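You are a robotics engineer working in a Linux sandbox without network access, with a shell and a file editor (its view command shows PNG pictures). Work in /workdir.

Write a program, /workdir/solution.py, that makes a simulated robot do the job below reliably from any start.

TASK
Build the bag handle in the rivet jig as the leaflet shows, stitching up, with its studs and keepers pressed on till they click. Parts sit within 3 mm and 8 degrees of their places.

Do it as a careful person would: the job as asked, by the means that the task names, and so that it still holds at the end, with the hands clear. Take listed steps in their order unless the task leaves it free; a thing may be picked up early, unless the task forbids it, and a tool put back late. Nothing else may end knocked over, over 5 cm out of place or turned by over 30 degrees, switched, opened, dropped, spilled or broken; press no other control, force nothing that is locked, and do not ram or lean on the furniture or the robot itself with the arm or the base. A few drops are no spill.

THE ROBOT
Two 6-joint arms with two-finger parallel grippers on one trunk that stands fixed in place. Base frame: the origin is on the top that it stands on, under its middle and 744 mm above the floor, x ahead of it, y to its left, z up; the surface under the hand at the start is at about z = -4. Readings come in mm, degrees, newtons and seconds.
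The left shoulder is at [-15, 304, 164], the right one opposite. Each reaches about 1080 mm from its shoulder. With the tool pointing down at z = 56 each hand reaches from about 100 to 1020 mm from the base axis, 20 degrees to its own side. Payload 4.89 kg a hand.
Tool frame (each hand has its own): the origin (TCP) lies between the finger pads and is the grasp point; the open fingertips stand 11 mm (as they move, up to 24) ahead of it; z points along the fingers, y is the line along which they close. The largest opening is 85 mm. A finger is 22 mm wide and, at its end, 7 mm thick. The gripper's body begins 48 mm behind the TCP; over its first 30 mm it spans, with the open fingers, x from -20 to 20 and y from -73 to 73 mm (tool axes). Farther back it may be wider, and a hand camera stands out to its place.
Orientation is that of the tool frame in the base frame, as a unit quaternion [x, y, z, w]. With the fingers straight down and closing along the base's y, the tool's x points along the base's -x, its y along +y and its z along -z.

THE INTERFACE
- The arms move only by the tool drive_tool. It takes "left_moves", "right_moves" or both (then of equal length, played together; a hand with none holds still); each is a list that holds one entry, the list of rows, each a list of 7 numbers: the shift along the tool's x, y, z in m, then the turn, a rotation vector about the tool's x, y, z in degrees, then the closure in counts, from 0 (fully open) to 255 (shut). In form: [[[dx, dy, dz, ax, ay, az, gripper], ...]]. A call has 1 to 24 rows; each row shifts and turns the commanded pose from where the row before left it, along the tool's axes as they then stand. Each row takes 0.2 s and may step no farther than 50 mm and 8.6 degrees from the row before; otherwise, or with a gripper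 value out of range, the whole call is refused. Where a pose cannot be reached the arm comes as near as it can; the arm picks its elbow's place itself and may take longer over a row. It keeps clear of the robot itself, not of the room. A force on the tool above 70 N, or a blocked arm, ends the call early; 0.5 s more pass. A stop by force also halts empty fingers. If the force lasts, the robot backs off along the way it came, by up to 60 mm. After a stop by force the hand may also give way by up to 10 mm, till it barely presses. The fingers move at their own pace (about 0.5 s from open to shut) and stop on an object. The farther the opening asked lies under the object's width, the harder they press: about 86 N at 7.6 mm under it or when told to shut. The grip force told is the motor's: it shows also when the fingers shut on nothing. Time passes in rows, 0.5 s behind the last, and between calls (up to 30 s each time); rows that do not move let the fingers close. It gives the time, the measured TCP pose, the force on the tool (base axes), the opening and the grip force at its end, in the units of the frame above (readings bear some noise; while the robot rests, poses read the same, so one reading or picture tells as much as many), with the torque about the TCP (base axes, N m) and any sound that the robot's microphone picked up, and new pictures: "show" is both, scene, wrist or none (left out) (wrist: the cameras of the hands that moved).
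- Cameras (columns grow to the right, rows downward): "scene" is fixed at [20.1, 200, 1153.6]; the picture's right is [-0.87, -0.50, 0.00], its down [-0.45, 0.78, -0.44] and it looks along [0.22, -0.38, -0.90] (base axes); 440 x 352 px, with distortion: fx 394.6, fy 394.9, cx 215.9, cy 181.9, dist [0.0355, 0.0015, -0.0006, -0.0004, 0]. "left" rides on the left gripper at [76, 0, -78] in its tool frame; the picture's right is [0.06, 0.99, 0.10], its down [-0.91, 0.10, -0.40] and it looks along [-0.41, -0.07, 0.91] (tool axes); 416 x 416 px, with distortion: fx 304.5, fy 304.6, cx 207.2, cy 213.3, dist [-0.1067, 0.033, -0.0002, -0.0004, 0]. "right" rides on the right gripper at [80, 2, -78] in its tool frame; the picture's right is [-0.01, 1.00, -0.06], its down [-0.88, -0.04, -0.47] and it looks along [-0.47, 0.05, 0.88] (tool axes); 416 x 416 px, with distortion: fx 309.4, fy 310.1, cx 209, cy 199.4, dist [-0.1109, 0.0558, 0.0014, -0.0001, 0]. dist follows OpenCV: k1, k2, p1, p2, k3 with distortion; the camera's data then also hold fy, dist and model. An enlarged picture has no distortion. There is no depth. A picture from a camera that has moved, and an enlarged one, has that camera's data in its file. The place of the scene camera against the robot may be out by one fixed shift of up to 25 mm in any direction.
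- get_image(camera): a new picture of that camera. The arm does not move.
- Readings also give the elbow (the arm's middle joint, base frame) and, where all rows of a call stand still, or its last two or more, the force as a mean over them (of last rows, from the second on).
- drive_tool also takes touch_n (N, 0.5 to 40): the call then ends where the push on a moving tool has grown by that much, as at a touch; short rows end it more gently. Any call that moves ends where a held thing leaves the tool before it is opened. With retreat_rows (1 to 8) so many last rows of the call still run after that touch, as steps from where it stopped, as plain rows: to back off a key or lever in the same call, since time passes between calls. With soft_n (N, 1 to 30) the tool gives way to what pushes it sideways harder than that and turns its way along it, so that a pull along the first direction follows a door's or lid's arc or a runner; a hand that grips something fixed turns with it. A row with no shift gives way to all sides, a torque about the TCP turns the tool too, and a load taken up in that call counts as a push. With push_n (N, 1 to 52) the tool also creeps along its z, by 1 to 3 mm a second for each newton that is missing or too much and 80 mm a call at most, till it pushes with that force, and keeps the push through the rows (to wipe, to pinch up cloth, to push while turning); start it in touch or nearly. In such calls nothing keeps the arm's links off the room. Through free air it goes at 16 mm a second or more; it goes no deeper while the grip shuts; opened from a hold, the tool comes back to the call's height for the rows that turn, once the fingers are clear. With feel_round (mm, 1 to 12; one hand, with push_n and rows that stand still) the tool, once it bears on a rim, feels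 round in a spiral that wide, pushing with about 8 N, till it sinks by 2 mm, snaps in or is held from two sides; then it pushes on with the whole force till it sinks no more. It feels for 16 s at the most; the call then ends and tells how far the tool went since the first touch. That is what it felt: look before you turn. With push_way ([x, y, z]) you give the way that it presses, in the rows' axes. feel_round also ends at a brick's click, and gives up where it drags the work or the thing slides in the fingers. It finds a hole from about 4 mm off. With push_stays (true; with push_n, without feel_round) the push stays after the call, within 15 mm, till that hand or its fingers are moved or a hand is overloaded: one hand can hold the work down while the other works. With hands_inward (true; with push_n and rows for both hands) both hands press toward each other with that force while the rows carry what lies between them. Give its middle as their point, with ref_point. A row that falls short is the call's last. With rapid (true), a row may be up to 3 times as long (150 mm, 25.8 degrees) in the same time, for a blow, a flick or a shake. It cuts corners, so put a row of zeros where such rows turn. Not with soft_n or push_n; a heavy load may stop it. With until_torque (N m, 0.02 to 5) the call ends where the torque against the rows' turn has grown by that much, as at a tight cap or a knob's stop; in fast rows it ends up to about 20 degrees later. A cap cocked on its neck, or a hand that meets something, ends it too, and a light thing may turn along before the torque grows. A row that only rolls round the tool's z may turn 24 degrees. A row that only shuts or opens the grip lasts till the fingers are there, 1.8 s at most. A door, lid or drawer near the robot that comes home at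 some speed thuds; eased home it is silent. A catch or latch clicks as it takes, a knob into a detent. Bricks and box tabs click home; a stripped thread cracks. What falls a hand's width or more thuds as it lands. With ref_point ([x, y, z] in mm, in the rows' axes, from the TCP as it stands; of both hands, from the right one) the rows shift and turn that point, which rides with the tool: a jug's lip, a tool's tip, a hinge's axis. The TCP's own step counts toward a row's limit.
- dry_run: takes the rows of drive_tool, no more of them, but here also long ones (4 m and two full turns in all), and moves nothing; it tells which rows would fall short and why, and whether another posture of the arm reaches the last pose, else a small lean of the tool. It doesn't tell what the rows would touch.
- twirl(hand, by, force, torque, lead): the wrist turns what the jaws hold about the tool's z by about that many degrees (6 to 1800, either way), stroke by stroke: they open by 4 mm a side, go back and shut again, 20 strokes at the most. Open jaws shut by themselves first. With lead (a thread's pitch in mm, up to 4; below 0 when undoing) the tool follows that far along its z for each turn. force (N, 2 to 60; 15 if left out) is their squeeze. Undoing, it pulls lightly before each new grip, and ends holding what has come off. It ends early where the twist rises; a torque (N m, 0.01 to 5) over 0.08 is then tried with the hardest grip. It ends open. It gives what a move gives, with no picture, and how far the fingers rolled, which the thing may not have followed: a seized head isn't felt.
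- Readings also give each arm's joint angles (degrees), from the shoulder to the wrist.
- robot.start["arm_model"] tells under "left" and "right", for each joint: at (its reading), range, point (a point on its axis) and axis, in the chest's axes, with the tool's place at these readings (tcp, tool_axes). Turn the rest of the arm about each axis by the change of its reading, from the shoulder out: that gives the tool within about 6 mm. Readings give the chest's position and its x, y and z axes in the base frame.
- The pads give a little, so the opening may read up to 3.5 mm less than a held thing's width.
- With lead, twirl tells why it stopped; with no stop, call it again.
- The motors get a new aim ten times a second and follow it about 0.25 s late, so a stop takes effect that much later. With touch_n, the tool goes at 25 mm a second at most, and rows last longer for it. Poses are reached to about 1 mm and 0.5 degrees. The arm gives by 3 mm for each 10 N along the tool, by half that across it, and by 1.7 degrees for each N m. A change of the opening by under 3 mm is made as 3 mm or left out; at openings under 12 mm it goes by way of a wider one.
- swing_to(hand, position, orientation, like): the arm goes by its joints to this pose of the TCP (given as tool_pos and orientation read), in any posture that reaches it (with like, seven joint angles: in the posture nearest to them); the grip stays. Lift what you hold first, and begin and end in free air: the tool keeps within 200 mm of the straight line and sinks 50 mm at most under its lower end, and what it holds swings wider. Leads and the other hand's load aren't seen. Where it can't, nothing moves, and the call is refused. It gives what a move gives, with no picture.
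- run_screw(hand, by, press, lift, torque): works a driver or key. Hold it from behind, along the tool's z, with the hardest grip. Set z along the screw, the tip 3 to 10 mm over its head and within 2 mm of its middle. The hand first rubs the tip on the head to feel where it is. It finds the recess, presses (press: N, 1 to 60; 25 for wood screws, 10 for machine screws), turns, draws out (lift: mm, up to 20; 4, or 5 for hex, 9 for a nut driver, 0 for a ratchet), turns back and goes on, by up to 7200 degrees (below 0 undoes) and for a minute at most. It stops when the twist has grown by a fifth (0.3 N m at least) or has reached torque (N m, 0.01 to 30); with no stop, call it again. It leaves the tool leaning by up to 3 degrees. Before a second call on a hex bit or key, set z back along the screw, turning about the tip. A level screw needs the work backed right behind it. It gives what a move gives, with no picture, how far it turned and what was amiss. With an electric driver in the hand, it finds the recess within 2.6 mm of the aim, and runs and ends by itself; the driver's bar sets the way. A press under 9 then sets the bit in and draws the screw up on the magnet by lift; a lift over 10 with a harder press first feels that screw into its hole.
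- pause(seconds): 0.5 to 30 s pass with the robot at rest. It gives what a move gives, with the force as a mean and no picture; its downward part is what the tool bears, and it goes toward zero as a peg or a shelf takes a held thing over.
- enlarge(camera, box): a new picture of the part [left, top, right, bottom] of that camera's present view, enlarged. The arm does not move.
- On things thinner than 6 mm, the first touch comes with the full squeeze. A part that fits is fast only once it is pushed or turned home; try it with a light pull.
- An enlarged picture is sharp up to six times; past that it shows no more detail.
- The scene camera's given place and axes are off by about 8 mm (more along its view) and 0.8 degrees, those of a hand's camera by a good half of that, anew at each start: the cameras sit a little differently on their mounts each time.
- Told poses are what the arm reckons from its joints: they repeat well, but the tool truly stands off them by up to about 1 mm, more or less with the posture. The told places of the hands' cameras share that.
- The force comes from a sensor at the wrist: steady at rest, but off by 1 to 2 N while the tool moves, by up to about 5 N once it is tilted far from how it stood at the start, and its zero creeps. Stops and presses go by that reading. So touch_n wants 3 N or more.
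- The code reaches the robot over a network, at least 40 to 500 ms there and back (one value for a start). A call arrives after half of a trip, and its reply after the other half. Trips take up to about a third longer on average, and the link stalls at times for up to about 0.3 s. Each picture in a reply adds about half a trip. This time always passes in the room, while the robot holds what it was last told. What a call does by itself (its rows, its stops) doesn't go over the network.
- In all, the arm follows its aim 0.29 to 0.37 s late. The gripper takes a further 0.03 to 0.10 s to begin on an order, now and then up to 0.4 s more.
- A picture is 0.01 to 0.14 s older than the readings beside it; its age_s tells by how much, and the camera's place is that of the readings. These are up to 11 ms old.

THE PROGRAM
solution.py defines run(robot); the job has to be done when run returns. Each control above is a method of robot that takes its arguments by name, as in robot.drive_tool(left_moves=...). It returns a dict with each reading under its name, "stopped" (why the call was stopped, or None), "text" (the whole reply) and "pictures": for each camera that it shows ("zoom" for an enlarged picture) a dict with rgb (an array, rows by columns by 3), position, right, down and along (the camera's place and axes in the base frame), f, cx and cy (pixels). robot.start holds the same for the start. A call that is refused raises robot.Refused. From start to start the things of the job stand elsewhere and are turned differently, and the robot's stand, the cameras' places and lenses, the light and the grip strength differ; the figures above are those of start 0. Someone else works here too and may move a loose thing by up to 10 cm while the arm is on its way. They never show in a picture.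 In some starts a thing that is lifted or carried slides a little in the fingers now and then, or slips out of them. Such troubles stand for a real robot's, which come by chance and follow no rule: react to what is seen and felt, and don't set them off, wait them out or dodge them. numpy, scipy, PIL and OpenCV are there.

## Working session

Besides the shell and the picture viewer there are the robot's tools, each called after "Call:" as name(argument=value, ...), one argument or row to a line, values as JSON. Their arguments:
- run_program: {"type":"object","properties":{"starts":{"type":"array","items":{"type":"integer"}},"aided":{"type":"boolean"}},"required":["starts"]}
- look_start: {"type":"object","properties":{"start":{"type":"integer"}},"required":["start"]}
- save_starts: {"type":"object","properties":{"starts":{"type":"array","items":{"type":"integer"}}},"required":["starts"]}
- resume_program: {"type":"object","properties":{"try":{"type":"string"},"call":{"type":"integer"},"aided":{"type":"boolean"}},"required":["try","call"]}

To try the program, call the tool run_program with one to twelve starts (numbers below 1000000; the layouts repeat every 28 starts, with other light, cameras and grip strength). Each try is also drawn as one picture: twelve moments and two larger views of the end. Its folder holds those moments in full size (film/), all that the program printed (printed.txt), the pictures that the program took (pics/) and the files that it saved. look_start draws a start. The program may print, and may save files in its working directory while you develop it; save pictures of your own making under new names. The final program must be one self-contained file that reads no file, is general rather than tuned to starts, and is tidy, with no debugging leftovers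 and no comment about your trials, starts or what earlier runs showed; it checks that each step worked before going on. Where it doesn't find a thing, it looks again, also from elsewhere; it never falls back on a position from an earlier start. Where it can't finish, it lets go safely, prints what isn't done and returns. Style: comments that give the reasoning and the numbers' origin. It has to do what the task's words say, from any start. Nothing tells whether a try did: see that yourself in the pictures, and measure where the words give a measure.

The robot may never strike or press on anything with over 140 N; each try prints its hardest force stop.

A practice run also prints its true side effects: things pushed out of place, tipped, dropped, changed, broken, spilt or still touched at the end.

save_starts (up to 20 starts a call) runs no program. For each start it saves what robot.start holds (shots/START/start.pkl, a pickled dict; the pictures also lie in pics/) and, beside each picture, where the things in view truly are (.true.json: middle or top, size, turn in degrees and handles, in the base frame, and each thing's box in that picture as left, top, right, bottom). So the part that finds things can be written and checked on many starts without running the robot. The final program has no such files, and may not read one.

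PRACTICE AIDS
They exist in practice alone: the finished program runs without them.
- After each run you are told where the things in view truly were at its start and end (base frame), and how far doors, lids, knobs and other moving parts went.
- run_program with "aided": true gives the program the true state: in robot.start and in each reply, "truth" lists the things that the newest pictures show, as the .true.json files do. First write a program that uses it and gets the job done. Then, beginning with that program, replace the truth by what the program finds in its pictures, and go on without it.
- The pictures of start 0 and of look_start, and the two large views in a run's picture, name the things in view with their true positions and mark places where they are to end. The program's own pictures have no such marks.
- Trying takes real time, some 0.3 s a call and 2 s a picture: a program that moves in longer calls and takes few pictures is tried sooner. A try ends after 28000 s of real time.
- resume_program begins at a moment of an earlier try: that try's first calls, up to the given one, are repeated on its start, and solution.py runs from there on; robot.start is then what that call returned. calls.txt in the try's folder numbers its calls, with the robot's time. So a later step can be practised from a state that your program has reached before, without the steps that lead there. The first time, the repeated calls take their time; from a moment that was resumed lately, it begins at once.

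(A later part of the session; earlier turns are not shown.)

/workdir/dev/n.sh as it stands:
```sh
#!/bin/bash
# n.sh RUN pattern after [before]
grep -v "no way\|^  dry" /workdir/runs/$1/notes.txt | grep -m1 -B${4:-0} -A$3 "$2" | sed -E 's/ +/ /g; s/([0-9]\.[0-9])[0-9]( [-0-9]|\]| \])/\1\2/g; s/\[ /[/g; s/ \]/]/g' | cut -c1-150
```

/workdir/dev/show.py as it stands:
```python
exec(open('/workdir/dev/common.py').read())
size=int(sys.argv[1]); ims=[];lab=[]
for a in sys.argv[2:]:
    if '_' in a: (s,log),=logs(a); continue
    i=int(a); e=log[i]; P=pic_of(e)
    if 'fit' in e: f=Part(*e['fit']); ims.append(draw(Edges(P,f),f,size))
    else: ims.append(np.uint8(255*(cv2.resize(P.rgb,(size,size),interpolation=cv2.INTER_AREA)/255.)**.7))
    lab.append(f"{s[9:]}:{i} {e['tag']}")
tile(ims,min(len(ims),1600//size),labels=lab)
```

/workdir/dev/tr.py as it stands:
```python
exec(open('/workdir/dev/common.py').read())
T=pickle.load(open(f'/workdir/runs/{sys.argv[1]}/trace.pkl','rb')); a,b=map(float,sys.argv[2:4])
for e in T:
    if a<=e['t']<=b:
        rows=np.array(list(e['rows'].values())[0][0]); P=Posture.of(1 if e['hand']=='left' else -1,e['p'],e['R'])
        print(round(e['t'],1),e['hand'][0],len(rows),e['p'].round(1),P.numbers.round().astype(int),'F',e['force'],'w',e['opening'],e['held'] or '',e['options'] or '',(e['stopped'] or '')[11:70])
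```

View /workdir/out/a.png

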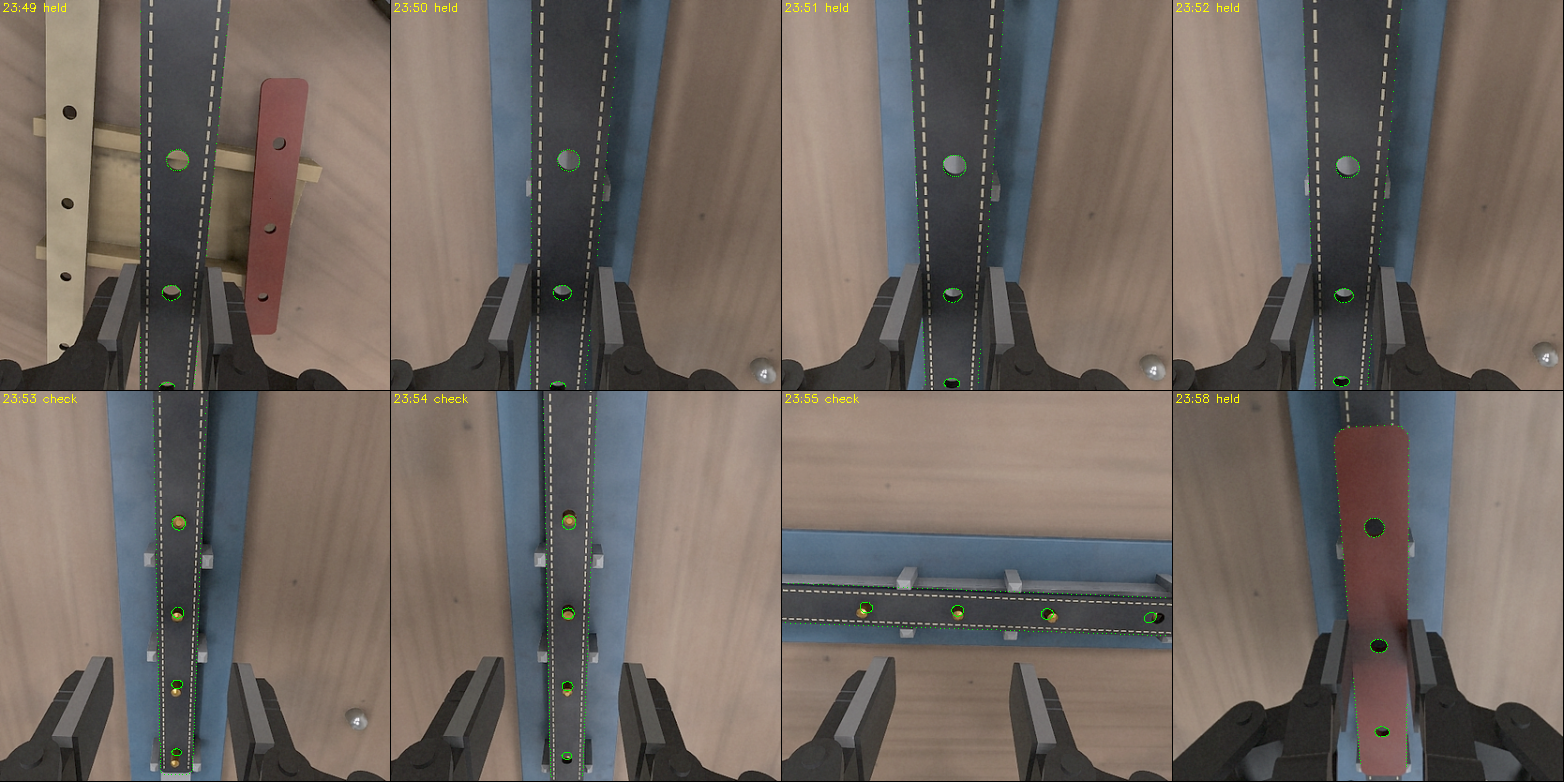

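```bash
cd /workdir && dev/n.sh 033_start22 "MISHAP" 95 14 | grep -v "^held\|^inspect\|^view\|stopped in row [0-9]* (.* hand): touch\| grip " | cut -c1-110; python3 dev/tr.py 033_start23 270 286 | cut -c1-120; python3 dev/show.py 390 033_start23 46 47 033_start22 105 106
```

```text
hover post 0.96 [467.4 -143.0 -0.9] right 0 5.8 4 (0, 0, 0) t 114.1
PLACE post [-0.0 -0.4 8.4] [-0.7 0.2 1.4]
 >> 134.4 the right tool went since the first touch: [-1.9, 0.2, -5.6] | stopped in row 1 (right hand): it san
 felt [-1.9 -0.1 2.6] [-0.1 -0.2 1.2]
check 30 post [-0.2 -0.7 0.02] turn 2.0 2.08 trust 0.44
check 31 post [0.4 1.5 0.05] turn 2.0 2.04 trust 0.51
check 32 post [0.5 0.1 0.05] turn 1.8 1.8 trust 0.52
MISHAP the rivet post is not seen in its seat [338.5 -251. 102.5] 149.6
hover post 1.0 [338.6 -250.8 17.7] right 0 5.8 4 (40, 0, 0) t 171.7
hover post 0.83 [333.0 -250.9 27.1] right 0 13 0 (0, -60, 0) t 176.2
hover post 0.99 [502.1 -180.0 -0.9] right 0 5.8 4 (100, 0, 0) t 180.2
PLACE post [-0.1 0.33 19.4] [0.4 -0.5 1.4]
 >> 206.8 the right tool went since the first touch: [-0.7, 0.4, -7.5] | stopped in row 1 (right hand): it san
 felt [0.0 0.93 12.1] [-0.2 -0.7 1.2]
PLACE post [-0.0 0.21 11.8] [-0.6 -0.4 1.7]
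 >> 229.2 the right tool went since the first touch: [-3.2, -4.5, -4.3]
 felt [-2.7 -4.1 7.77] [-4.4 -0.3 10.8]
PLACE post [0.1 -0.2 17.2] [-0.2 -0.2 1.3]
 >> 251.8 the right tool went since the first touch: [0.6, 0.4, 0.0]
 felt [0.8 -0.2 17.0] [-2. 0.3 7.8]
MISHAP the rivet post does not go into its seat [337.7 -246.4 83.3] 254.5
set down post [503.6 -178.0 -2.7] 0.0 36 262.2
hover post 1.0 [503.6 -178.0 -2.7] right 0 5.8 4 (100, 0, 0) t 266.3
PLACE post [0.5 0.1 16.7] [0.1 -0.4 1.3]
 >> 297.9 the right tool went since the first touch: [-1.6, 1.2, 0.0]
 felt [-1.0 1.2 16.6] [-0.5 -2.3 9.6]
PLACE post [-0.1 -0. 16.4] [-0.3 -0.3 1.8]
 >> 320.1 the right tool went since the first touch: [3.0, 0.6, 0.0]
 felt [3.0 0.4 16.4] [-1. 1.1 7.]
PLACE post [0.5 0.35 16.5] [0. -1.2 1.3]
 >> 342.5 the right tool went since the first touch: [0.7, 0.0, 0.0]
 felt [1.2 0.15 16.4] [-1.2 1.1 7.7]
MISHAP the rivet post does not go into its seat [339.5 -247.5 83.4] 345.2
set down post [504.8 -178.8 -3.6] 0.2 54 352.7
hover post 1.0 [504.8 -178.8 -3.6] right 0 5.8 4 (100, 0, 0) t 356.8
 >> 362.9 stopped in row 1 (right hand): the force on the tool passed its limit at 70 N (the readings are from
PLACE post [0.1 -0.2 16.1] [0.5 -0.2 1.5]
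 >> 388.1 the right tool went since the first touch: [-1.5, 1.3, 0.0]
 felt [-1.3 1.06 16.2] [-1.5 -1.6 9.9]
PLACE post [0.2 -0.1 16.2] [0.1 -0.2 1.3]
 >> 410.4 the right tool went since the first touch: [0.4, -3.1, 0.0]
 felt [0.4 -3.3 16.0] [0.4 1.5 7.2]
PLACE post [0.6 0.59 16.2] [-0.4 -0.4 1.1]
 >> 432.8 the right tool went since the first touch: [-0.6, 0.5, 0.0]
 felt [0.1 0.89 16.2] [-1.7 -1.3 7.9]
MISHAP the rivet post does not go into its seat [339.9 -247.9 83.8] 435.6
set down post [504.8 -179.8 -3.7] 0.1 72 443.2
hover post 1.0 [504.8 -179.8 -3.7] right 0 5.8 4 (100, 0, 0) t 447.4
PLACE post [0.9 0.08 15.9] [-0.6 -0.2 1.7]
 >> 479.4 the right tool went since the first touch: [-1.4, 1.3, 0.0]
 felt [-0.5 1.48 16.2] [-1.1 -2. 10.1]
PLACE post [0.4 0.68 16.0] [-0.4 0. 1.2]
 >> 501.8 the right tool went since the first touch: [2.6, 0.9, 0.0]
 felt [3.0 1.48 16.1] [-1.4 1.1 7.]
PLACE post [0.0 0.43 16.1] [-0.2 -0.2 1.2]
 >> 524.0 the right tool went since the first touch: [0.6, 0.4, 0.0]
 felt [0.7 0.83 16.2] [-2.1 0. 8.]
MISHAP the rivet post does not go into its seat [337.6 -247.5 84.1] 526.8
set down post [505.0 -179.7 -3.7] 0.2 90 534.4
272.3 r 19 [269.7 142.5  72.8] [-57 587 315   0  90   6] F [-0.4 -1.1  0.6] w 5.5 post  
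274.6 r 7 [268.4 142.3  44.6] [-57 586 287   0  90   6] F [-0.3 -1.3  2.4] w 5.5 post {'touch_n': 8} 
275.9 r 6 [268.4 142.3  44.5] [-57 586 286   0  90   6] F [-0.5 -0.4  1.4] w 5.5 post {'touch_n': 5} row 3 (right hand):
279.1 r 1 [268.8 140.7  39. ] [-57 584 281   0  90   6] F [ 0.  -0.1  1.7] w 5.5 post {'push_n': 8, 'push_way': [-0.0044
280.3 r 1 [269.1 140.5  39.4] [-57 583 281   0  90   6] F [ 0.9 -1.5  2.5] w 13.6   
281.8 r 4 [268.6 140.4  63. ] [-57 583 305   0  90   6] F [-0.3 -0.8  1.4] w 14.1   
283.7 r 2 [266.3 140.1  94. ] [-57 582 336   0  90   6] F [0.  0.4 0.3] w 44.9   
```

View /workdir/out/a.png

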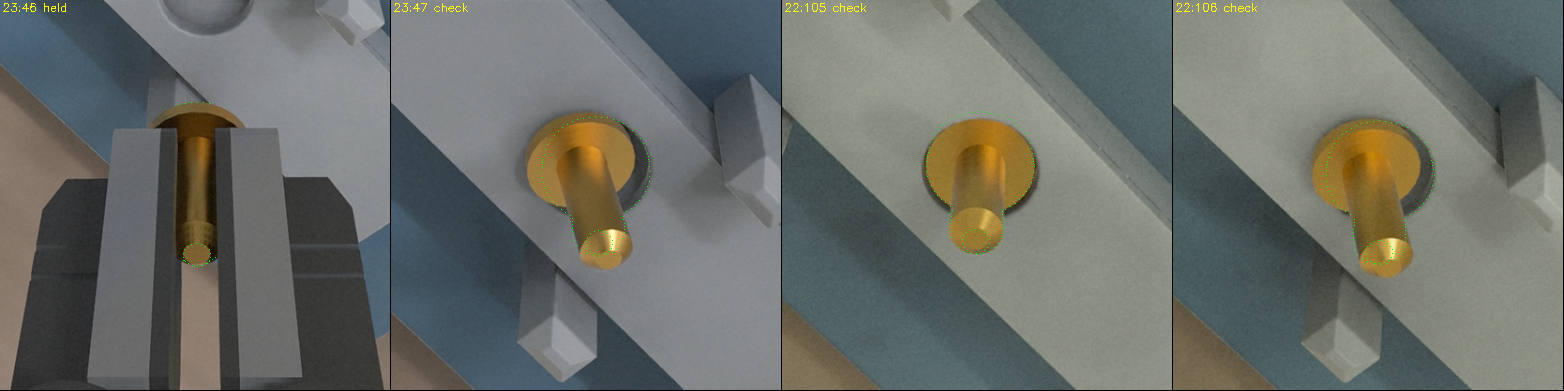

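```bash
cd /workdir && dev/n.sh 033_start23 "hover core" 52 | grep -v "^view\|>>" | cut -c1-110; echo; dev/n.sh 033_start14 "MISHAP" 14 5 | cut -c1-130; grep -A3 -m1 "^  dry" runs/033_start14/notes.txt | cut -c1-200; grep -c "no way" runs/033_start14/notes.txt
```

```text
hover core 0.98 [286.0 444.2 9.24] right 0 25 0 (0, 0, 0) t 397.9
inspect 56 core [285.9 446.8 9.7] [-0.0 2.58 0.5] yaw -0.21 slant 0.0 trust 0.9 0.91 
 grip [0.1 -0.5 -0.3] w -0.0 19.3 [-0.1 0.2 1.5] [-0.1 0.48 21.4]
held 57 [-0.1 -0.2 21.5] [0.0 -0.2 0.13] [-0. -0.1 -0.1] trust 0.8 0.87 w 23.5
held 58 [-0.1 0.27 21.5] [0.0 0.48 -0.0] [0.0 0.18 0.0] trust 0.9 0.95 w 23.5
PLACE core [0.0 0.36 5.2] [0.2 0.1 1.7]
 felt [0.6 1.26 4.7] [-2.8 1.2 8.7]
held 59 [-0.0 0.09 21.2] [0.0 -0.1 -0.3] [0.0 -1.2 0.24] trust 0.9 0.98 w 23.5
PLACE core [0.1 -0.1 6.17] [-0.2 0.4 0.5]
 felt [-1.2 1.56 4.9] [0.5 0. 1.8]
held 60 [0.0 -0.0 21.0] [0.1 -0.1 -0.1] [0.0 -1.7 -0.1] trust 0.9 0.96 w 23.5
PLACE core [0.2 0.5 6.2] [-0.2 -0.5 1.2]
 felt [-0.6 -1.1 5.3] [1.2 0.1 2.3]
MISHAP the core strip does not go into its seat [268.4 27.4 66.] 469.7
set down core [287.1 446.5 10.7] 0.4 2 479.4
hover core 1.0 [287.1 446.5 8.9] right 0 25 0 (0, 0, 0) t 483.3
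inspect 61 core [286.8 446.4 9.77] [-0.2 -0.1 0.87] yaw -0.06 slant 0.0 trust 0.9 0.99 stray
 grip [0.0 0.08 0.4] w -0.0 19.4 [0. 0.3 0.6] [-0.0 -0.1 22.2]
held 62 [-0.2 0.11 22.5] [-0.2 0.13 0.3] [0.0 -0.2 -0.0] trust 0.8 0.89 w 23.5
held 63 [0. 0.2 22.0] [0.2 0.14 -0.4] [0.0 0.35 0.] trust 0.9 0.97 w 23.5
PLACE core [0.1 -0.1 4.9] [0.2 0.4 1.8]
 felt [-0.3 -3. 4.9] [-0.3 0.5 2.8]
held 64 [0.0 0.19 22.0] [0.0 -0.0 -0.0] [0.0 -2.2 0.74] trust 0.9 0.96 w 23.5
PLACE core [0.0 0.95 5.0] [-0.2 -0.4 2.6]
 felt [-0.8 0.65 4.3] [1.3 -0.2 1.1]
held 65 [0.2 -0.2 22.1] [0.1 -0.4 0.17] [0.1 -1.5 -0.6] trust 0.9 0.97 w 23.5
PLACE core [0.6 0.1 5.4] [-0.7 -0.4 1.5]
 felt [0.8 -2.6 4.0] [-1.2 0.4 2.5]
MISHAP the core strip does not go into its seat [267.6 28. 67.5] 552.1
set down core [285.1 446.6 13.6] 0.1 4 561.7
hover core 1.0 [285.1 446.6 8.9] right 0 25 0 (0, 0, 0) t 565.6
inspect 66 core [285.1 446.1 13.1] [-0.0 -0.4 4.25] yaw -0.04 slant 0.0 trust 0.8 0.85 stray
 grip [0.0 0.32 0.6] w -0.0 19.3 [-0.5 0.1 1.6] [-0.2 0.26 22.4]
held 67 [-0.0 0.21 22.2] [0.1 0.2 -0.1] [-0.0 -0.2 -0.0] trust 0.8 0.88 w 23.5
held 68 [0.0 0.08 22.5] [0.0 -0.1 0.29] [0.0 0.17 -0.0] trust 0.9 0.9 w 23.5
PLACE core [0.4 0.44 -0.2] [-0.5 0. 0.9]
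check 69 core [-0.3 -0.5 -1.8] turn 0.4 0.42 trust 0.8
hover tab 0.9 [269.6 -270.0 9.24] right -8 25 0 (180, 0, 0) t 592.1
inspect 70 tab [270.9 -268.7 9.48] [1.3 1.32 0.2] yaw -8.84 slant 0.0 trust 0.8 0.89 

 felt [0.1 -0.2 -0.0] [1.2 -0.5 7.4]
check 39 post [-0.4 -0.5 0.1] turn 1.9 1.93 trust 0.84
hover post 0.95 [269.2 -374.2 -3.0] left 0 5.8 4 (40, 0, 0) t 298.4
inspect 40 post [268.0 -375.2 -3.0] [-1.1 -0.9 -0.0] yaw 0.0 slant 0.0 trust 0.8 0.86 
 grip [0.0 -0.0 -0.1] w -1.7 0.0 [0.4 0.2 1.1] [4.0 -0.0 27.9]
MISHAP the rivet post was not gripped as planned [265. -377.9 24.9] 305.9
view 41 left [300.2 -310.2 138.7] 1225 t 324.6
view 42 left [298.3 -270.0 195.8] 1169 t 336.9
hover post 1.0 [268.0 -375.2 -3.0] left 0 5.8 4 (60, 0, 0) t 342.9
inspect 43 post [264.3 -372.5 -3.0] [-3.7 2.66 -0.] yaw 0.0 slant 0.0 trust 0.0 0.0 stray
hover post 0.99 [264.0 -433.3 -3.0] left 0 5.8 4 (60, 0, 0) t 346.5
inspect 44 post [262.7 -433.6 -3.0] [-1.2 -0.2 0.] yaw -0.0 slant 0.0 trust 0.9 0.91 stray
 grip [-0.1 -0.1 0.58] w 0.3 40.6 [-0.2 0.2 2.5] [4.1 0.05 28.6]
held 45 [3.9 -0.0 28.9] [-0.2 -0.0 0.37] [0. -1.5 0.] trust 0.5 0.91 w 6.5
MISHAP the rivet post cannot be brought to the jig in this grip [260.2 -437.1 92.2] 358.3
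 >> 366.7 stopped in row 22 (left hand): touch
set down post [263.5 -433.8 -3.2] 0.1 54 366.7
hover post 1.0 [263.5 -433.8 -3.2] left 0 5.8 4 (60, 0, 0) t 372.1
inspect 46 post [263.3 -433.6 -3.2] [-0.2 0.18 -0.0] yaw -0.0 slant 0.0 trust 0.8 0.89 stray
 grip [0.2 -0.2 0.33] w 0.3 40.8 [1.1 0. 2.3] [4.1 -0.5 28.3]
209
```

```bash
cd /workdir && wc -l src/* && cat src/10_head.py src/15_debug.py src/20_kin.py dev/main_y.py dev/mk.sh
```

```text
    69 src/10_head.py
    29 src/15_debug.py
    85 src/20_kin.py
   118 src/30_pic.py
    86 src/40_leaflet.py
   148 src/42_jig.py
   123 src/44_parts.py
   103 src/46_spot.py
   150 src/48_fit.py
   301 src/50_hand.py
   163 src/60_cell.py
   216 src/70_find.py
   301 src/80_take.py
   195 src/90_build.py
  2087 total
import collections
import functools
import itertools
import math

import cv2
import numpy as np
from scipy import linalg, ndimage, optimize
from scipy.spatial import ConvexHull
from scipy.spatial.distance import cdist
from scipy.spatial.transform import Rotation

UP = np.array([0.0, 0.0, 1.0])
Blob = collections.namedtuple("Blob", "middle length width yaw area whole")


class Failed(Exception):
    """A step that could not be done; the text says which."""


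class Mishap(Exception):
    """Something went wrong with a part (given as last known), so its step has to begin again."""

    def __init__(self, part, what):
        super().__init__(f"the {part.kind.title} {what}")
        self.part = part


def turn(axis, degrees):
    return cv2.Rodrigues(np.eye(3)["xyz".index(axis)] * math.radians(degrees))[0]


def aim(yaw, tilt=0.0, roll=0.0):
    """Tool orientation: camera facing `yaw`, fingers down, then swung forward and sideways."""
    return turn("z", yaw) @ turn("x", roll) @ turn("y", -tilt) @ np.diag([-1.0, 1.0, -1.0])


def heading(degrees):
    return np.array([math.cos(math.radians(degrees)), math.sin(math.radians(degrees)), 0.0])


def bearing(vector):
    return math.degrees(math.atan2(vector[1], vector[0]))


def wrap(degrees, period=360.0):
    return (degrees + period / 2) % period - period / 2


def at_height(point, z):
    return np.array([point[0], point[1], z], float)


def apart(a, b):
    """Distance seen from above."""
    return float(np.hypot(a[0] - b[0], a[1] - b[1]))


def angle_between(a, b):
    return np.degrees(Rotation.from_matrix(a.T @ b).magnitude())


def descend(cost, start, steps):
    """Downhill simplex from `start`, its first strides being `steps`."""
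    simplex = np.vstack([start, start + np.diag(steps)])
    return optimize.minimize(cost, start, method="Nelder-Mead", options=dict(
        initial_simplex=simplex, xatol=0.01 * min(np.abs(steps)), fatol=np.inf, maxfev=500))


import pickle, time
np.set_printoptions(precision=2, suppress=True, linewidth=200)
LOG = []
RINGS = []
TRUTH = [None]
QUIET = False
NOTES = []
def note(*a):
    line = ' '.join(str(round(float(x), 2) if isinstance(x, (float, np.floating)) else x) for x in a)
    NOTES.append(line)
    if not QUIET: print(line)


def keep(tag, picture, **more):
    right, down, along = picture.told_axes.T
    data = dict(rgb=picture.rgb, position=picture.told_place, right=right, down=down, along=along, f=picture.focal[0], fy=picture.focal[1], cx=picture.middle[0] + .5, cy=picture.middle[1] + .5, dist=picture.dist)
    hand = picture.hand
    LOG.append(dict(tag=tag, hand=hand.name, data=data, p=picture.tool_p, R=picture.tool_R, opening=picture.opening, error=hand.camera_error.copy(), jig=None if hand.jig is None else hand.jig.numbers, other=(hand.other.p, hand.other.R), t=hand.reply["t"], truth=TRUTH[-1], **more))
    return picture


TRACE = []
def odd(hand, rows, options):
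    TRACE.append(dict(t=hand.reply["t"], hand=hand.name, rows=rows, options=options, p=hand.p, R=hand.R, force=hand.force, opening=hand.opening, stopped=hand.reply["stopped"], held=hand.held and hand.held.name, grip=hand.reply[hand.name + "_grip_force"]))
    lines = [l for l in hand.reply["text"].split("\n") if not l.startswith(("t:", "left_", "right_", "chest ", "left joints", "right joints", "head pan", "stops so far", "hardest press"))]
    lines = [l.replace("the force on the tool changed by as much as was asked", "touch").split("; the commanded")[0] for l in lines]
    if lines: note("   >>", round(hand.reply["t"], 1), " | ".join(lines)[:260])


# ---------------------------------------------------------------------------------------------
# Kinematics and clearance
# ---------------------------------------------------------------------------------------------
# Link lengths as robot.start["arm_model"] gives them. The right arm mirrors the left one in y.
ARM_FOOT = np.array([60.0, 420.0, 0.0])
SHOULDER_Z, UPPER_ARM, FOREARM = 164.0, 425.0, 392.0
SHOULDER_SIDE, FOREARM_SIDE, WRIST_SIDE = 138.0, 7.0, 134.0
WRIST_LINK, TOOL_LENGTH = 100.0, 242.0


@functools.lru_cache
def shares(counts):
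    return linalg.block_diag(*(np.linspace((1, 0), (0, 1), count) for count in counts))


def rods(*specs):
    """Rods (one end, other end, radius, count) as rows of balls, each (x, y, z, radius)."""
    ends = np.array([(*end, spec[2]) for spec in specs for end in spec[:2]], float)
    return shares(tuple(spec[3] for spec in specs)) @ ends


def gap(balls, others):
    return (cdist(balls[:, :3], others[:, :3]) - balls[:, 3:] - others[:, 3]).min()


def flat_gap(balls, others):
    """The gap as seen from above."""
    return gap(balls * (1, 1, 0, 1), others * (1, 1, 0, 1))


# The camera mast between the arms: foot, bracket and pole, measured in hand-camera pictures.
MAST = rods(((0, 0, 20), (0, 0, 50), 45, 2), ((40, 0, 100), (-80, 0, 100), 25, 5),
            ((-10, 0, 100), (-150, 0, 850), 22, 25))


class Posture:
    """An arm's elbow-up posture: swing, reach and height of its wrist, and the wrist's angles.

    Paths are straight lines in these six numbers, so they never wind a joint past its end.
    """

    def __init__(self, sign, numbers):
        self.numbers = np.asarray(numbers, float)
        swing, reach, height, pitch, bend, roll = map(float, numbers)
        out, side = heading(swing), heading(swing - 90)
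        wrist = ARM_FOOT + reach * out + WRIST_SIDE * side + height * UP
        axes = aim(swing, pitch) @ turn("x", 90 - bend)
        link = -axes[:, 0]
        mirror = np.array([1.0, sign, 1.0, 1.0])
        self.R = axes @ turn("z", -roll) * np.outer(mirror[:3], mirror[:3])
        self.p = wrist * mirror[:3] + TOOL_LENGTH * self.R[:, 2]

        hub, knuckle = ARM_FOOT + SHOULDER_Z * UP, wrist - WRIST_LINK * link
        ahead, above = (knuckle - hub) @ out, knuckle[2] - SHOULDER_Z
        span = math.hypot(ahead, above)
        # 8 mm short of the stretched arm, and some degrees inside the joints' ranges.
        self.valid = (150 < span < UPPER_ARM + FOREARM - 8 and ahead > 20 and reach > 80
                      and abs(swing) < 165 and abs(roll) < 167 and 25 < bend < 155)
        lean = math.atan2(ahead, above) - math.acos(
            min((UPPER_ARM ** 2 + span ** 2 - FOREARM ** 2) / (2 * UPPER_ARM * span), 1.0))
        elbow = hub + UPPER_ARM * (out * math.sin(lean) + UP * math.cos(lean))
        cuff = knuckle - (WRIST_SIDE - FOREARM_SIDE) * side
        self.inner = mirror * rods(
            (ARM_FOOT, ARM_FOOT + 20 * UP, 75, 2), (hub - 100 * UP, hub + 20 * UP, 60, 5),
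            (hub + 38 * side, hub + 158 * side, 60, 5),
            (hub + SHOULDER_SIDE * side, elbow + SHOULDER_SIDE * side, 50, 14))
        self.middle = mirror * rods((elbow + 27 * side, elbow + 147 * side, 55, 4),
                                    (elbow + FOREARM_SIDE * side, cuff, 38, 12))
        self.outer = mirror * rods((cuff - 28 * side, knuckle, 40, 5),
                                   (knuckle - 10 * link, wrist + 10 * link, 40, 4))

    @classmethod
    def of(cls, sign, p, R):
        mirror = np.array([1.0, sign, 1.0])
        wrist = (p - TOOL_LENGTH * R[:, 2]) * mirror - ARM_FOOT
        x, z = R[:, 0] * mirror, R[:, 2] * mirror
        reach = np.sqrt(max(wrist[:2] @ wrist[:2] - WRIST_SIDE ** 2, 0))
        swing = bearing(wrist) + bearing((reach, WRIST_SIDE))
        out, side = heading(swing), heading(swing - 90)
        pitch = np.arctan2(z @ out, -z[2])
        link = out * np.cos(pitch) + UP * np.sin(pitch)
        roll = np.arctan2(x @ np.cross(z, link), -x @ link)
        return cls(sign, [swing, reach, wrist[2], *np.degrees([pitch, np.arccos(z @ side), roll])])


def run(robot):
    global QUIET
    QUIET = True
    place, builder = Workplace(robot), None
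    try:
        order = place.read_leaflet()
        rough = place.find_jig()
        for hand in place.hands:
            place.calibrate(hand, rough)
            rough = hand.jig
        builder = Builder(place, order)
        builder.build()
        print("built", round(place.left.reply["t"]))
    except (Failed, robot.Refused) as reason:
        print("FAILED", reason, builder and [s.name for s in builder.to_do()])
    finally:
        try:
            for hand in place.hands:
                hand.park()
        finally:
            pickle.dump(LOG, open('log.pkl', 'wb')); pickle.dump(TRACE, open('trace.pkl', 'wb')); open('notes.txt', 'w').write('\n'.join(NOTES) + '\n')
#!/bin/bash
# mk.sh main.py : build solution.py from the parts plus a main
cd /workdir; cat src/*.py $1 > solution.py; python3 -m py_compile solution.py
```

```bash
cd /workdir && cat src/44_parts.py src/50_hand.py
```

```text
# ---------------------------------------------------------------------------------------------
# The parts
# ---------------------------------------------------------------------------------------------
def lathe(*profile):
    """Corners of a round body, from (radius, height) pairs."""
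    return np.array([radius * heading(angle) + z * UP
                     for radius, z in profile for angle in range(0, 360, 10)])


def leather(title, start, end, holes, grips):
    """A piece of the 25 mm wide leather, whose ends are rounded."""
    slab = np.vstack([lathe((5, 0), (5, LEATHER))[::3] + centre
                      for centre in corners((start + 5, end - 5), (-7.5, 7.5), [0])])
    rims = [(lathe((HOLE_RADIUS, LEATHER)) + (x, 0, 0), 1) for x in holes]
    grips = [Grip(25, ALONG, (x, 0, 3), -2, abs(x) / 3) for x in grips]
    return Kind(title, [slab], rims, {0: grips}, len(holes))


def metal(width, yaws, height, z=0, bother=0, shown=0, final=True):
    """A grip, and the same with either edge of the pads, for where there is little room."""
    return [Grip(width, yaws, (0, 0, height), z, bother + 20 * (aside != shown), aside, 0, final)
            for aside in (shown, 7, -7)]


def toppled(width, height, yaws, other_width, other_yaws):
    """Grips that right a fallen part, and others that merely move it to where there is room."""
    righting = [Grip(width, yaws, (0, 0, height), 0, less, 0, RIGHTING[0] + less, False)
                for less in (0, 10, 20)]
    return (righting + metal(width, ALONG, height, bother=70, final=False)
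            + metal(other_width, other_yaws, height, bother=95, final=False))


# A part's frame has its origin under its middle (a tab's: under its hole) and x along the handle.
# A grip meets `width` round `point` with the hand turned by one of `yaws` and leaning by `tilt`.
# The fingertips end `z` over the ground, and the point lies `shown` mm toward the camera in the
# pads. `bother` ranks the grips; only in a `final` one can the part be fitted.
Grip = collections.namedtuple("Grip", "width yaws point z bother shown tilt final",
                              defaults=(0, 0, True))
# A kind's convex pieces, the rims that show from above (1) or below (-1), and its grips for each
# way in which it can lie: a turn about its y axis in degrees, 0 being upright.
Kind = collections.namedtuple("Kind", "title bodies rims lies holes round", defaults=(0, False))
LEATHER, HOLE_RADIUS, STITCHING = 3.5, 3.7, 9.5
RING = corners((30, 66), (-19, 19), (-3, 8))  # the box round a tab's ring and its loop
ALONG, ACROSS, ANY_YAW = (0, 180), (90, 270), range(0, 360, 20)
RIGHTING = (-60, 40)  # the hand can lean this far before its plug or its camera nears the table
STRIP_GRIPS = (0, 75, -75, 100, -100)  # clear of the rest's rails and of the jig's guides
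DOME = [(7.5 * x, 6.2 + 6.3 * y) for x, y, _ in map(heading, range(0, 90, 12))]
KINDS = {
    # A fallen post rests on its flange and its tip; only the flange stands high enough to grip.
    "post": Kind("rivet post",
                 [lathe((6.4, 0), (6.5, 2.2)), lathe((2.9, 2.2), (2.9, 17.1), (1.5, 19.2))],
                 [(lathe((1.5, 19.2))[::2], 1)],
                 {0: metal(5.8, ANY_YAW, 10, z=4, shown=4),
                  104: toppled(13, 1, [0], 13, (35, 145, 215, 325))}, round=True),
    # A fallen stud comes to rest anywhere on its dome.
    "stud": Kind("dome stud", [lathe((7.5, 0), *DOME)],
                 [(lathe((4.1, 0)), -1), (lathe((7.5, 0)), -1)],
                 {0: metal(15, ANY_YAW, 5, z=0.7), 180: toppled(15, 3.5, ANY_YAW, 15, ANY_YAW),
                  **dict.fromkeys(range(90, 180, 15), toppled(15, 3.5, [0], 14, ANY_YAW))},
                 round=True),
    # Held across, a keeper cannot be pushed home: the fingers would meet the handle first.
    "keeper": Kind("keeper", [np.vstack([corners((-5.8, 5.8), (-15.8, 15.8), (9, 11)),
                                         corners((-5.2, 5.2), (-15.2, 15.2), [11.6])]),
                              corners((-5.8, 5.8), (-15.8, -13.2), (0, 9)),
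                              corners((-5.8, 5.8), (13.2, 15.8), (0, 9))], [],
                   {0: metal(32, ALONG, 8, z=3) + metal(12, ACROSS, 10, 6.5, 45, final=False),
                    90: toppled(32, 6, [0], 11.6, ACROSS),
                    180: toppled(32, 6, ALONG, 12, ACROSS)}),
    "tab": leather("ring tab", -22, 36, [0], [-8]),  # the fingers have to pass the outer guides
    "core": leather("core strip", -90, 90, POCKETS[1:4], STRIP_GRIPS[:3]),
    "beige": leather("beige strip", -145, 145, POCKETS, STRIP_GRIPS),
    "black": leather("stitched strip", -145, 145, POCKETS, STRIP_GRIPS),
}


class Part:
    """A part at a pose, with the trust (0 to 1) that it is really there."""

    def __init__(self, name, p, R, scale, trust=1.0):
        self.name, self.p, self.R, self.scale, self.trust = name, p, R, scale, trust
        self.kind, self.yaw = KINDS[name], bearing(R[:, 1]) - 90
        self.slant = math.degrees(math.acos(np.clip(R[2, 2], -1, 1)))
        self.lie = min(self.kind.lies, key=lambda lie: abs(lie - self.slant))

    def at(self, points):
        return self.p + self.scale * np.asarray(points) @ self.R.T

    def moved(self, p, R=np.eye(3)):
        """The same part in the frame in which its present frame has the pose (p, R)."""
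        return Part(self.name, p + R @ self.p, R @ self.R, self.scale, self.trust)

    def seen_from(self, p, R):
        return self.moved(-p @ R, R.T)

    def bounds(self):
        points = np.vstack(self.kind.bodies)
        return points.min(0), points.max(0)

    def middle(self):
        return self.at(np.mean(self.bounds(), 0))

    def foot(self):
        return self.at(np.vstack(self.kind.bodies))[:, 2].min()

    def turned(self, R):
        """The part with another orientation, its middle staying where it is."""
        turned = Part(self.name, self.p, R, self.scale, self.trust)
        return turned.moved(self.middle() - turned.middle())

    def box(self, spare=0.0):
        low, high = self.bounds()
        return self.at(corners(*zip(low - (spare, spare, 0), high + (spare, spare, 0))))

    def balls(self):
        """Balls that fill it, in rows along its length."""
        low, high = self.bounds()
        radius = max(min(high - low) / 2, 5)
        spans = [np.linspace(-half, half, math.ceil(half / 7.5) + 1)
                 for half in ((high - low) / 2 - radius).clip(0)]
        centres = self.at((low + high) / 2 + corners(*spans))
        return np.c_[centres, np.full(len(centres), radius * self.scale)]


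# ---------------------------------------------------------------------------------------------
# Moving a hand
# ---------------------------------------------------------------------------------------------
WIDE_OPEN = 85.0
HOLDING = 4.0  # the grip force reads 15 N or more on a part or when shut, else under 1 N
ROW_SHIFT, ROW_TURN, ROWS_PER_CALL = 45.0, 8.0, 24  # a little under the interface's limits
TRAVEL_FLOOR = 58.0  # above all that lies on the table: the finished handle ends below z = 52
ROOMY = 36.0  # from this clearance of the ball model on, the robot never refuses a pose
TIGHT = 8.0  # and below this one a pose is not even asked for
OVER_LEAFLET = 335.0  # TCP height that clears the leaflet (at most 290 mm tall) wherever it is
# Where an idle arm waits (swing, reach, wrist height): folded over its foot or, to let the other
# hand at a part beside that foot, drawn up slim with its shoulder turned away.
RESTS = [(25, 300, OVER_LEAFLET + TOOL_LENGTH),
         *((swing, 200, 860) for swing in (0, 60, -60, 100, -100, 140, -140))]


@functools.lru_cache
def gripper_balls(opening):
    """The gripper's body (first seven balls), fingers, cable plug and camera, in the tool frame."""
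    half, tip = opening / 2, fingertip(opening)
    finger = np.array([[0, half + 4, tip - 12, 12], [0, half + 10, tip - 40, 16],
                       [0, 38 + half / 3, -55, 22]])
    return np.vstack([rods(((0, 0, -250), (0, 0, -85), 40, 7)), finger, finger * (1, -1, 1, 1),
                      [[-35, 0, -88, 20], [80, 0, -85, 24]]])


class Hand:
    """One arm with its gripper and camera."""

    def __init__(self, robot, name):
        self.robot, self.name, self.sign = robot, name, 1 if name == "left" else -1
        self.other = None
        self.jig = None
        self.hold(None)
        self.snapped = False  # whether the microphone has heard a part snap on
        self.camera_error = np.zeros(6)
        self.asked_opening = WIDE_OPEN
        self.read(robot.start)
        self.obstacles = []  # convex bodies, each as the equations of its faces
        self.blocked = []  # places at which the hand has met something unforeseen
        self.visited = []  # the poses from which it has set out since it last rested
        self.lens = robot.start["pictures"][name]
        first = Picture(self, self.lens)
        self.camera_place = self.R.T @ (first.told_place - self.p)
        self.camera_axes = self.R.T @ first.told_axes
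        self.rests = [Posture(self.sign, [*rest, 0, 90, 0]) for rest in RESTS]
        for rest in self.rests:
            rest.body = self.body(rest)

    def call(self, control, **arguments):
        reply = getattr(self.robot, control)(**arguments)
        TRUTH[0] = reply.get("truth")
        self.snapped |= "snap" in (reply.get("heard") or "")
        return reply

    def read(self, reply):
        self.reply = reply
        self.p = np.array(reply[self.name + "_tool_pos"], float)
        self.R = Rotation.from_quat(reply[self.name + "_orientation"]).as_matrix()
        self.force = np.array(reply[self.name + "_contact_force"], float)
        self.opening = reply[self.name + "_width"]
        self.gripping = reply[self.name + "_grip_force"] > HOLDING and self.opening > 2
        self.now = self.posture(self.p, self.R)
        self.now.body = self.body(self.now)

    def hold(self, part):
        """Note what the fingers hold, as a part in the tool frame."""
        self.held, self.load = part, part.balls() if part else np.zeros((0, 4))

    # -- clearance

    def fence(self, obstacles):
        """Keep off these bodies from now on, and give up the rests to which they bar the way."""
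        self.obstacles = obstacles
        self.rests[2:] = [rest for rest in self.rests[2:] if all(
            self.clearance(posture, None) >= ROOMY
            for posture in self.leg(self.rests[1].numbers, rest.numbers))]

    def balls(self, posture, opening=None):
        """Balls round the wrist, gripper, camera and load."""
        tool = np.vstack([gripper_balls(round(opening or self.opening)), self.load])
        tool[:, :3] = tool[:, :3] @ posture.R.T + posture.p
        return np.vstack([tool, posture.outer])

    def posture(self, p, R):
        return Posture.of(self.sign, p, R)

    def body(self, posture, opening=None):
        return np.vstack([posture.inner, posture.middle, self.balls(posture, opening)])

    def clearance(self, posture, other, opening=None):
        """Least distance from itself, the obstacles and the other arm (in a posture, if given)."""
        if not posture.valid or any(np.linalg.norm(posture.p - p) < 40 for p in self.blocked):
            return -np.inf
        hand = self.balls(posture, opening)
        arm = np.vstack([hand, posture.middle])
        # The mast and the obstacles are drawn generously, so they need less room.
        gaps = [gap(hand, posture.inner), gap(hand[7:-9], posture.middle), gap(arm, MAST) + 20]
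        for faces in self.obstacles:
            outside = (arm[:, :3] @ faces[:, :3].T + faces[:, 3]).max(1)
            gaps.append((outside - arm[:, 3]).min() + 10)
        if other:
            gaps.append(gap(np.vstack([arm, posture.inner]), other.body))
        return min(gaps)

    # -- paths

    def leg(self, start, end):
        """Postures from one set of numbers to another, some 25 mm or 7 degrees apart."""
        change = end - start
        arc = np.radians(change[0]) * np.hypot(max(start[1], end[1]), WRIST_SIDE)
        count = int(max(np.linalg.norm([arc, *change[1:3]]) / 25, np.abs(change[3:]).sum() / 7)) + 1
        return (Posture(self.sign, start + change * (i + 1) / count) for i in range(count))

    def route(self, p, R):
        """Poses that lead to (p, R) through free air, or None: direct, lifted or drawn in."""
        start, end, other = self.now, self.posture(p, R), self.other.now
        if self.clearance(end, other) < TIGHT:
            return None
        need = min(ROOMY, max(self.clearance(start, other), 0), self.clearance(end, other)) - 3
        floor = min(TRAVEL_FLOOR, self.lowest(start), self.lowest(end)) - 3
        a, b = start.numbers, end.numbers
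        top = max(a[2], b[2]) + 20

        def via(numbers, height, reach=None, swing=None):
            return np.r_[swing or numbers[0], reach or numbers[1], height, numbers[3:]]

        def detours():
            yield []
            yield [via((a + b) / 2, top + 20)]
            yield [via(a, top), via(b, top)]
            for height, reach in [*itertools.product((top, 450, 620), (380, 300, 480)), (800, 200)]:
                yield [via((a + b) / 2, height, reach)]
                for swing in (None, (a[0] + b[0]) / 2, -25):  # where the wrist does its turning
                    yield [via(a, height, reach, swing), via(b, height, reach, swing)]
                yield [via(a, height), via(a, height, reach), via(b, height, reach), via(b, height)]

        for detour in detours():
            stops, path = [a, *detour, b], []
            for posture in itertools.chain(*map(self.leg, stops, stops[1:])):
                if self.clearance(posture, other) < need or self.lowest(posture) < floor:
                    break
                path.append((posture.p, posture.R))
            else:
                return path
        return None

    def lowest(self, posture):
        balls = self.balls(posture)
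        return (balls[:, 2] - balls[:, 3]).min()

    def rows(self, poses, shift=ROW_SHIFT, swing=ROW_TURN):
        """The interface's rows from the present pose through the given ones."""
        rows, p, R = [], self.p, self.R
        for index, (next_p, next_R) in enumerate(poses):
            if index + 1 < len(poses) and np.linalg.norm(poses[index + 1][0] - p) < shift \
                    and angle_between(R, poses[index + 1][1]) < swing:
                continue
            spin = Rotation.from_matrix(R.T @ next_R).as_rotvec(degrees=True)
            count = int(max(np.linalg.norm(next_p - p) / shift, np.linalg.norm(spin) / swing)) + 1
            for _ in range(count):
                rows.append((np.r_[R.T @ (next_p - p) / 1000, spin] / count).tolist())
                R = R @ Rotation.from_rotvec(spin / count, degrees=True).as_matrix()
            p = next_p
        return rows

    def feasible(self, poses, last=()):
        """Whether the robot itself agrees to the poses (thinned to fit one call) and `last`."""
        picks = np.unique(np.linspace(0, len(poses) - 1, 20 - len(last)).round().astype(int))
        rows, p, R = [], self.p, self.R
        for next_p, next_R in [poses[i] for i in picks] + list(last):
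            spin = Rotation.from_matrix(R.T @ next_R).as_rotvec(degrees=True)
            rows.append([*map(float, np.r_[R.T @ (next_p - p) / 1000, spin]), 128.0])
            p, R = next_p, next_R
        verdict = self.call("dry_run", **{self.name + "_moves": [rows]})["text"]
        if "fall short" in verdict: note("  dry", len(rows), verdict[:150].replace("\n", " "))
        return "fall short" not in verdict

    # -- moves

    def drive(self, poses, shift=ROW_SHIFT, opening=None, rest=0, **options):
        """Go through the poses, then stand for `rest` rows. Returns why it stopped, or None."""
        if opening is not None:
            self.asked_opening = opening
        counts = float(np.clip(255 * (1 - self.asked_opening / WIDE_OPEN), 0, 255))
        rows = [row + [counts] for row in self.rows(poses, shift) + [[0.0] * 6] * rest]
        for first in range(0, len(rows), ROWS_PER_CALL):
            moves = {self.name + "_moves": [rows[first:first + ROWS_PER_CALL]]}
            self.read(self.call("drive_tool", **moves, **options))
            odd(self, moves, options)
            if self.held and not self.gripping:
                lost = self.held.moved(self.p, self.R)
                self.hold(None)
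                raise Mishap(lost, "slipped out of the fingers")
            if self.reply["stopped"]:
                break
        return self.reply["stopped"]

    def travel(self, p, R, opening=None, then=()):
        """Go to a pose through free air, if there is a way and the poses `then` can follow."""
        path = self.route(p, R)
        if path is None or not self.feasible(path, then):
            note("  no way", self.name, p, "route" if path is None else "dry run")
            return False
        path.insert(0, (self.p, self.R))
        self.visited.append(path[0])
        # A load goes at half speed, as one would carry a small loose thing.
        stopped = self.drive(path[1:], ROW_SHIFT / (1.8 if self.held else 1), opening, rest=1)
        if stopped or np.linalg.norm(self.p - p) > 8:
            note("travel off", self.name, stopped, self.p - p)
        if stopped:  # back along the way that is known to be free
            reached = np.argmin([np.linalg.norm(self.p - place) for place, _ in path])
            met = self.p
            self.drive(path[reached::-1], rest=1)
            if np.linalg.norm(self.p - met) > 60:
                self.blocked.append(met)
        return not stopped and np.linalg.norm(self.p - p) < 15

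    def go_to_any(self, poses, room=ROOMY, opening=None):
        """Go to the first of the poses that has the room and a way to it."""
        return any(self.clearance(self.posture(p, R), self.other.now, opening) >= room
                   and self.travel(p, R, opening) for p, R in poses)

    def go_to_rest(self, rest):
        there = (np.linalg.norm(self.p - rest.p) < 20 and angle_between(self.R, rest.R) < 10
                 or gap(rest.body, self.other.now.body) >= ROOMY and self.travel(rest.p, rest.R))
        if there:
            self.visited = []
        return there

    def withdraw(self):
        """Go to the first rest; out of a cramped corner, by the way that led into it."""
        return self.go_to_rest(self.rests[0]) or any(
            self.travel(*pose) and self.go_to_rest(self.rests[0]) for pose in self.visited[:-6:-1])

    def park(self, rest=None):
        """Go to a rest. If the arms are in each other's way, they withdraw in turn."""
        rest = rest or self.rests[0]
        return rest is self.now or self.go_to_rest(rest) or any(
            hand.withdraw() and self.go_to_rest(rest) for hand in (self.other, self, self.other))

    def trouble(self, poses, opening=None):
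        """How awkward the poses are (0: not at all), and where the other arm had best be."""
        postures = [self.posture(p, R) for p, R in poses]
        own = min(self.clearance(posture, None, opening) for posture in postures)
        if own < TIGHT:
            return np.inf, None
        body, options = np.vstack([self.body(posture, opening) for posture in postures]), []
        for bother, rest in zip([0, 5, *range(12, 30)], [self.other.now, *self.other.rests]):
            room = min(own, gap(body, rest.body))
            options.append((bother + 2 * max(ROOMY + 4 - room, 0) if room >= TIGHT else np.inf, rest))
            if room >= min(own, ROOMY + 4):
                break
        cost, rest = min(options, key=lambda option: option[0])
        # Keep the wrist's last joint near its middle, and spare it needless turning.
        roll, present = postures[0].numbers[5], self.now.numbers[5]
        return cost + abs(roll - present) / 40 + abs(roll) / 60 + max(abs(roll) - 150, 0), rest

    def squeeze(self, opening):
        """Move only the fingers."""
        self.drive([], opening=opening, rest=1)

    def press(self, force, rows, **options):
        """Bear straight down, however the hand leans."""
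        self.drive([], rest=rows, push_n=force, push_way=(-UP @ self.R).tolist(), **options)

    def rise(self, height, pace=ROW_SHIFT):
        return self.drive([(self.p + height * UP, self.R)], shift=pace)

    def back_off(self, distance, pace):
        """Draw the fingers back along their own length."""
        return self.drive([(self.p - distance * self.R[:, 2], self.R)], shift=pace)

    # -- camera

    def preview(self, p=None, R=None):
        """The geometry of the picture that the camera would take from a pose."""
        p, R = self.p if p is None else p, self.R if R is None else R
        right, down, along = (R @ self.camera_axes).T
        picture = Picture(self, dict(self.lens, position=p + R @ self.camera_place,
                                     right=right, down=down, along=along))
        picture.tool_p, picture.tool_R = p, R
        return picture

    def snap(self):
        return Picture(self, self.call("get_image", camera=self.name)["pictures"][self.name])

    def zoom(self, points):
        """An enlarged picture of the square round the points, six times at the most."""
        pixels, size = self.preview().project(points), self.lens["rgb"].shape[0]
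        low, high = pixels.min(0).clip(0, size), pixels.max(0).clip(0, size)
        side = int(np.clip((high - low).max(), size / 6, size))
        left, top = map(int, ((low + high - side) / 2).clip(0, size - side))
        reply = self.call("enlarge", camera=self.name, box=[left, top, left + side, top + side])
        return Picture(self, reply["pictures"]["zoom"])

    def camera_at(self, place, R):
        """The TCP position that brings the camera to a place."""
        return np.asarray(place, float) - R @ self.camera_place
```

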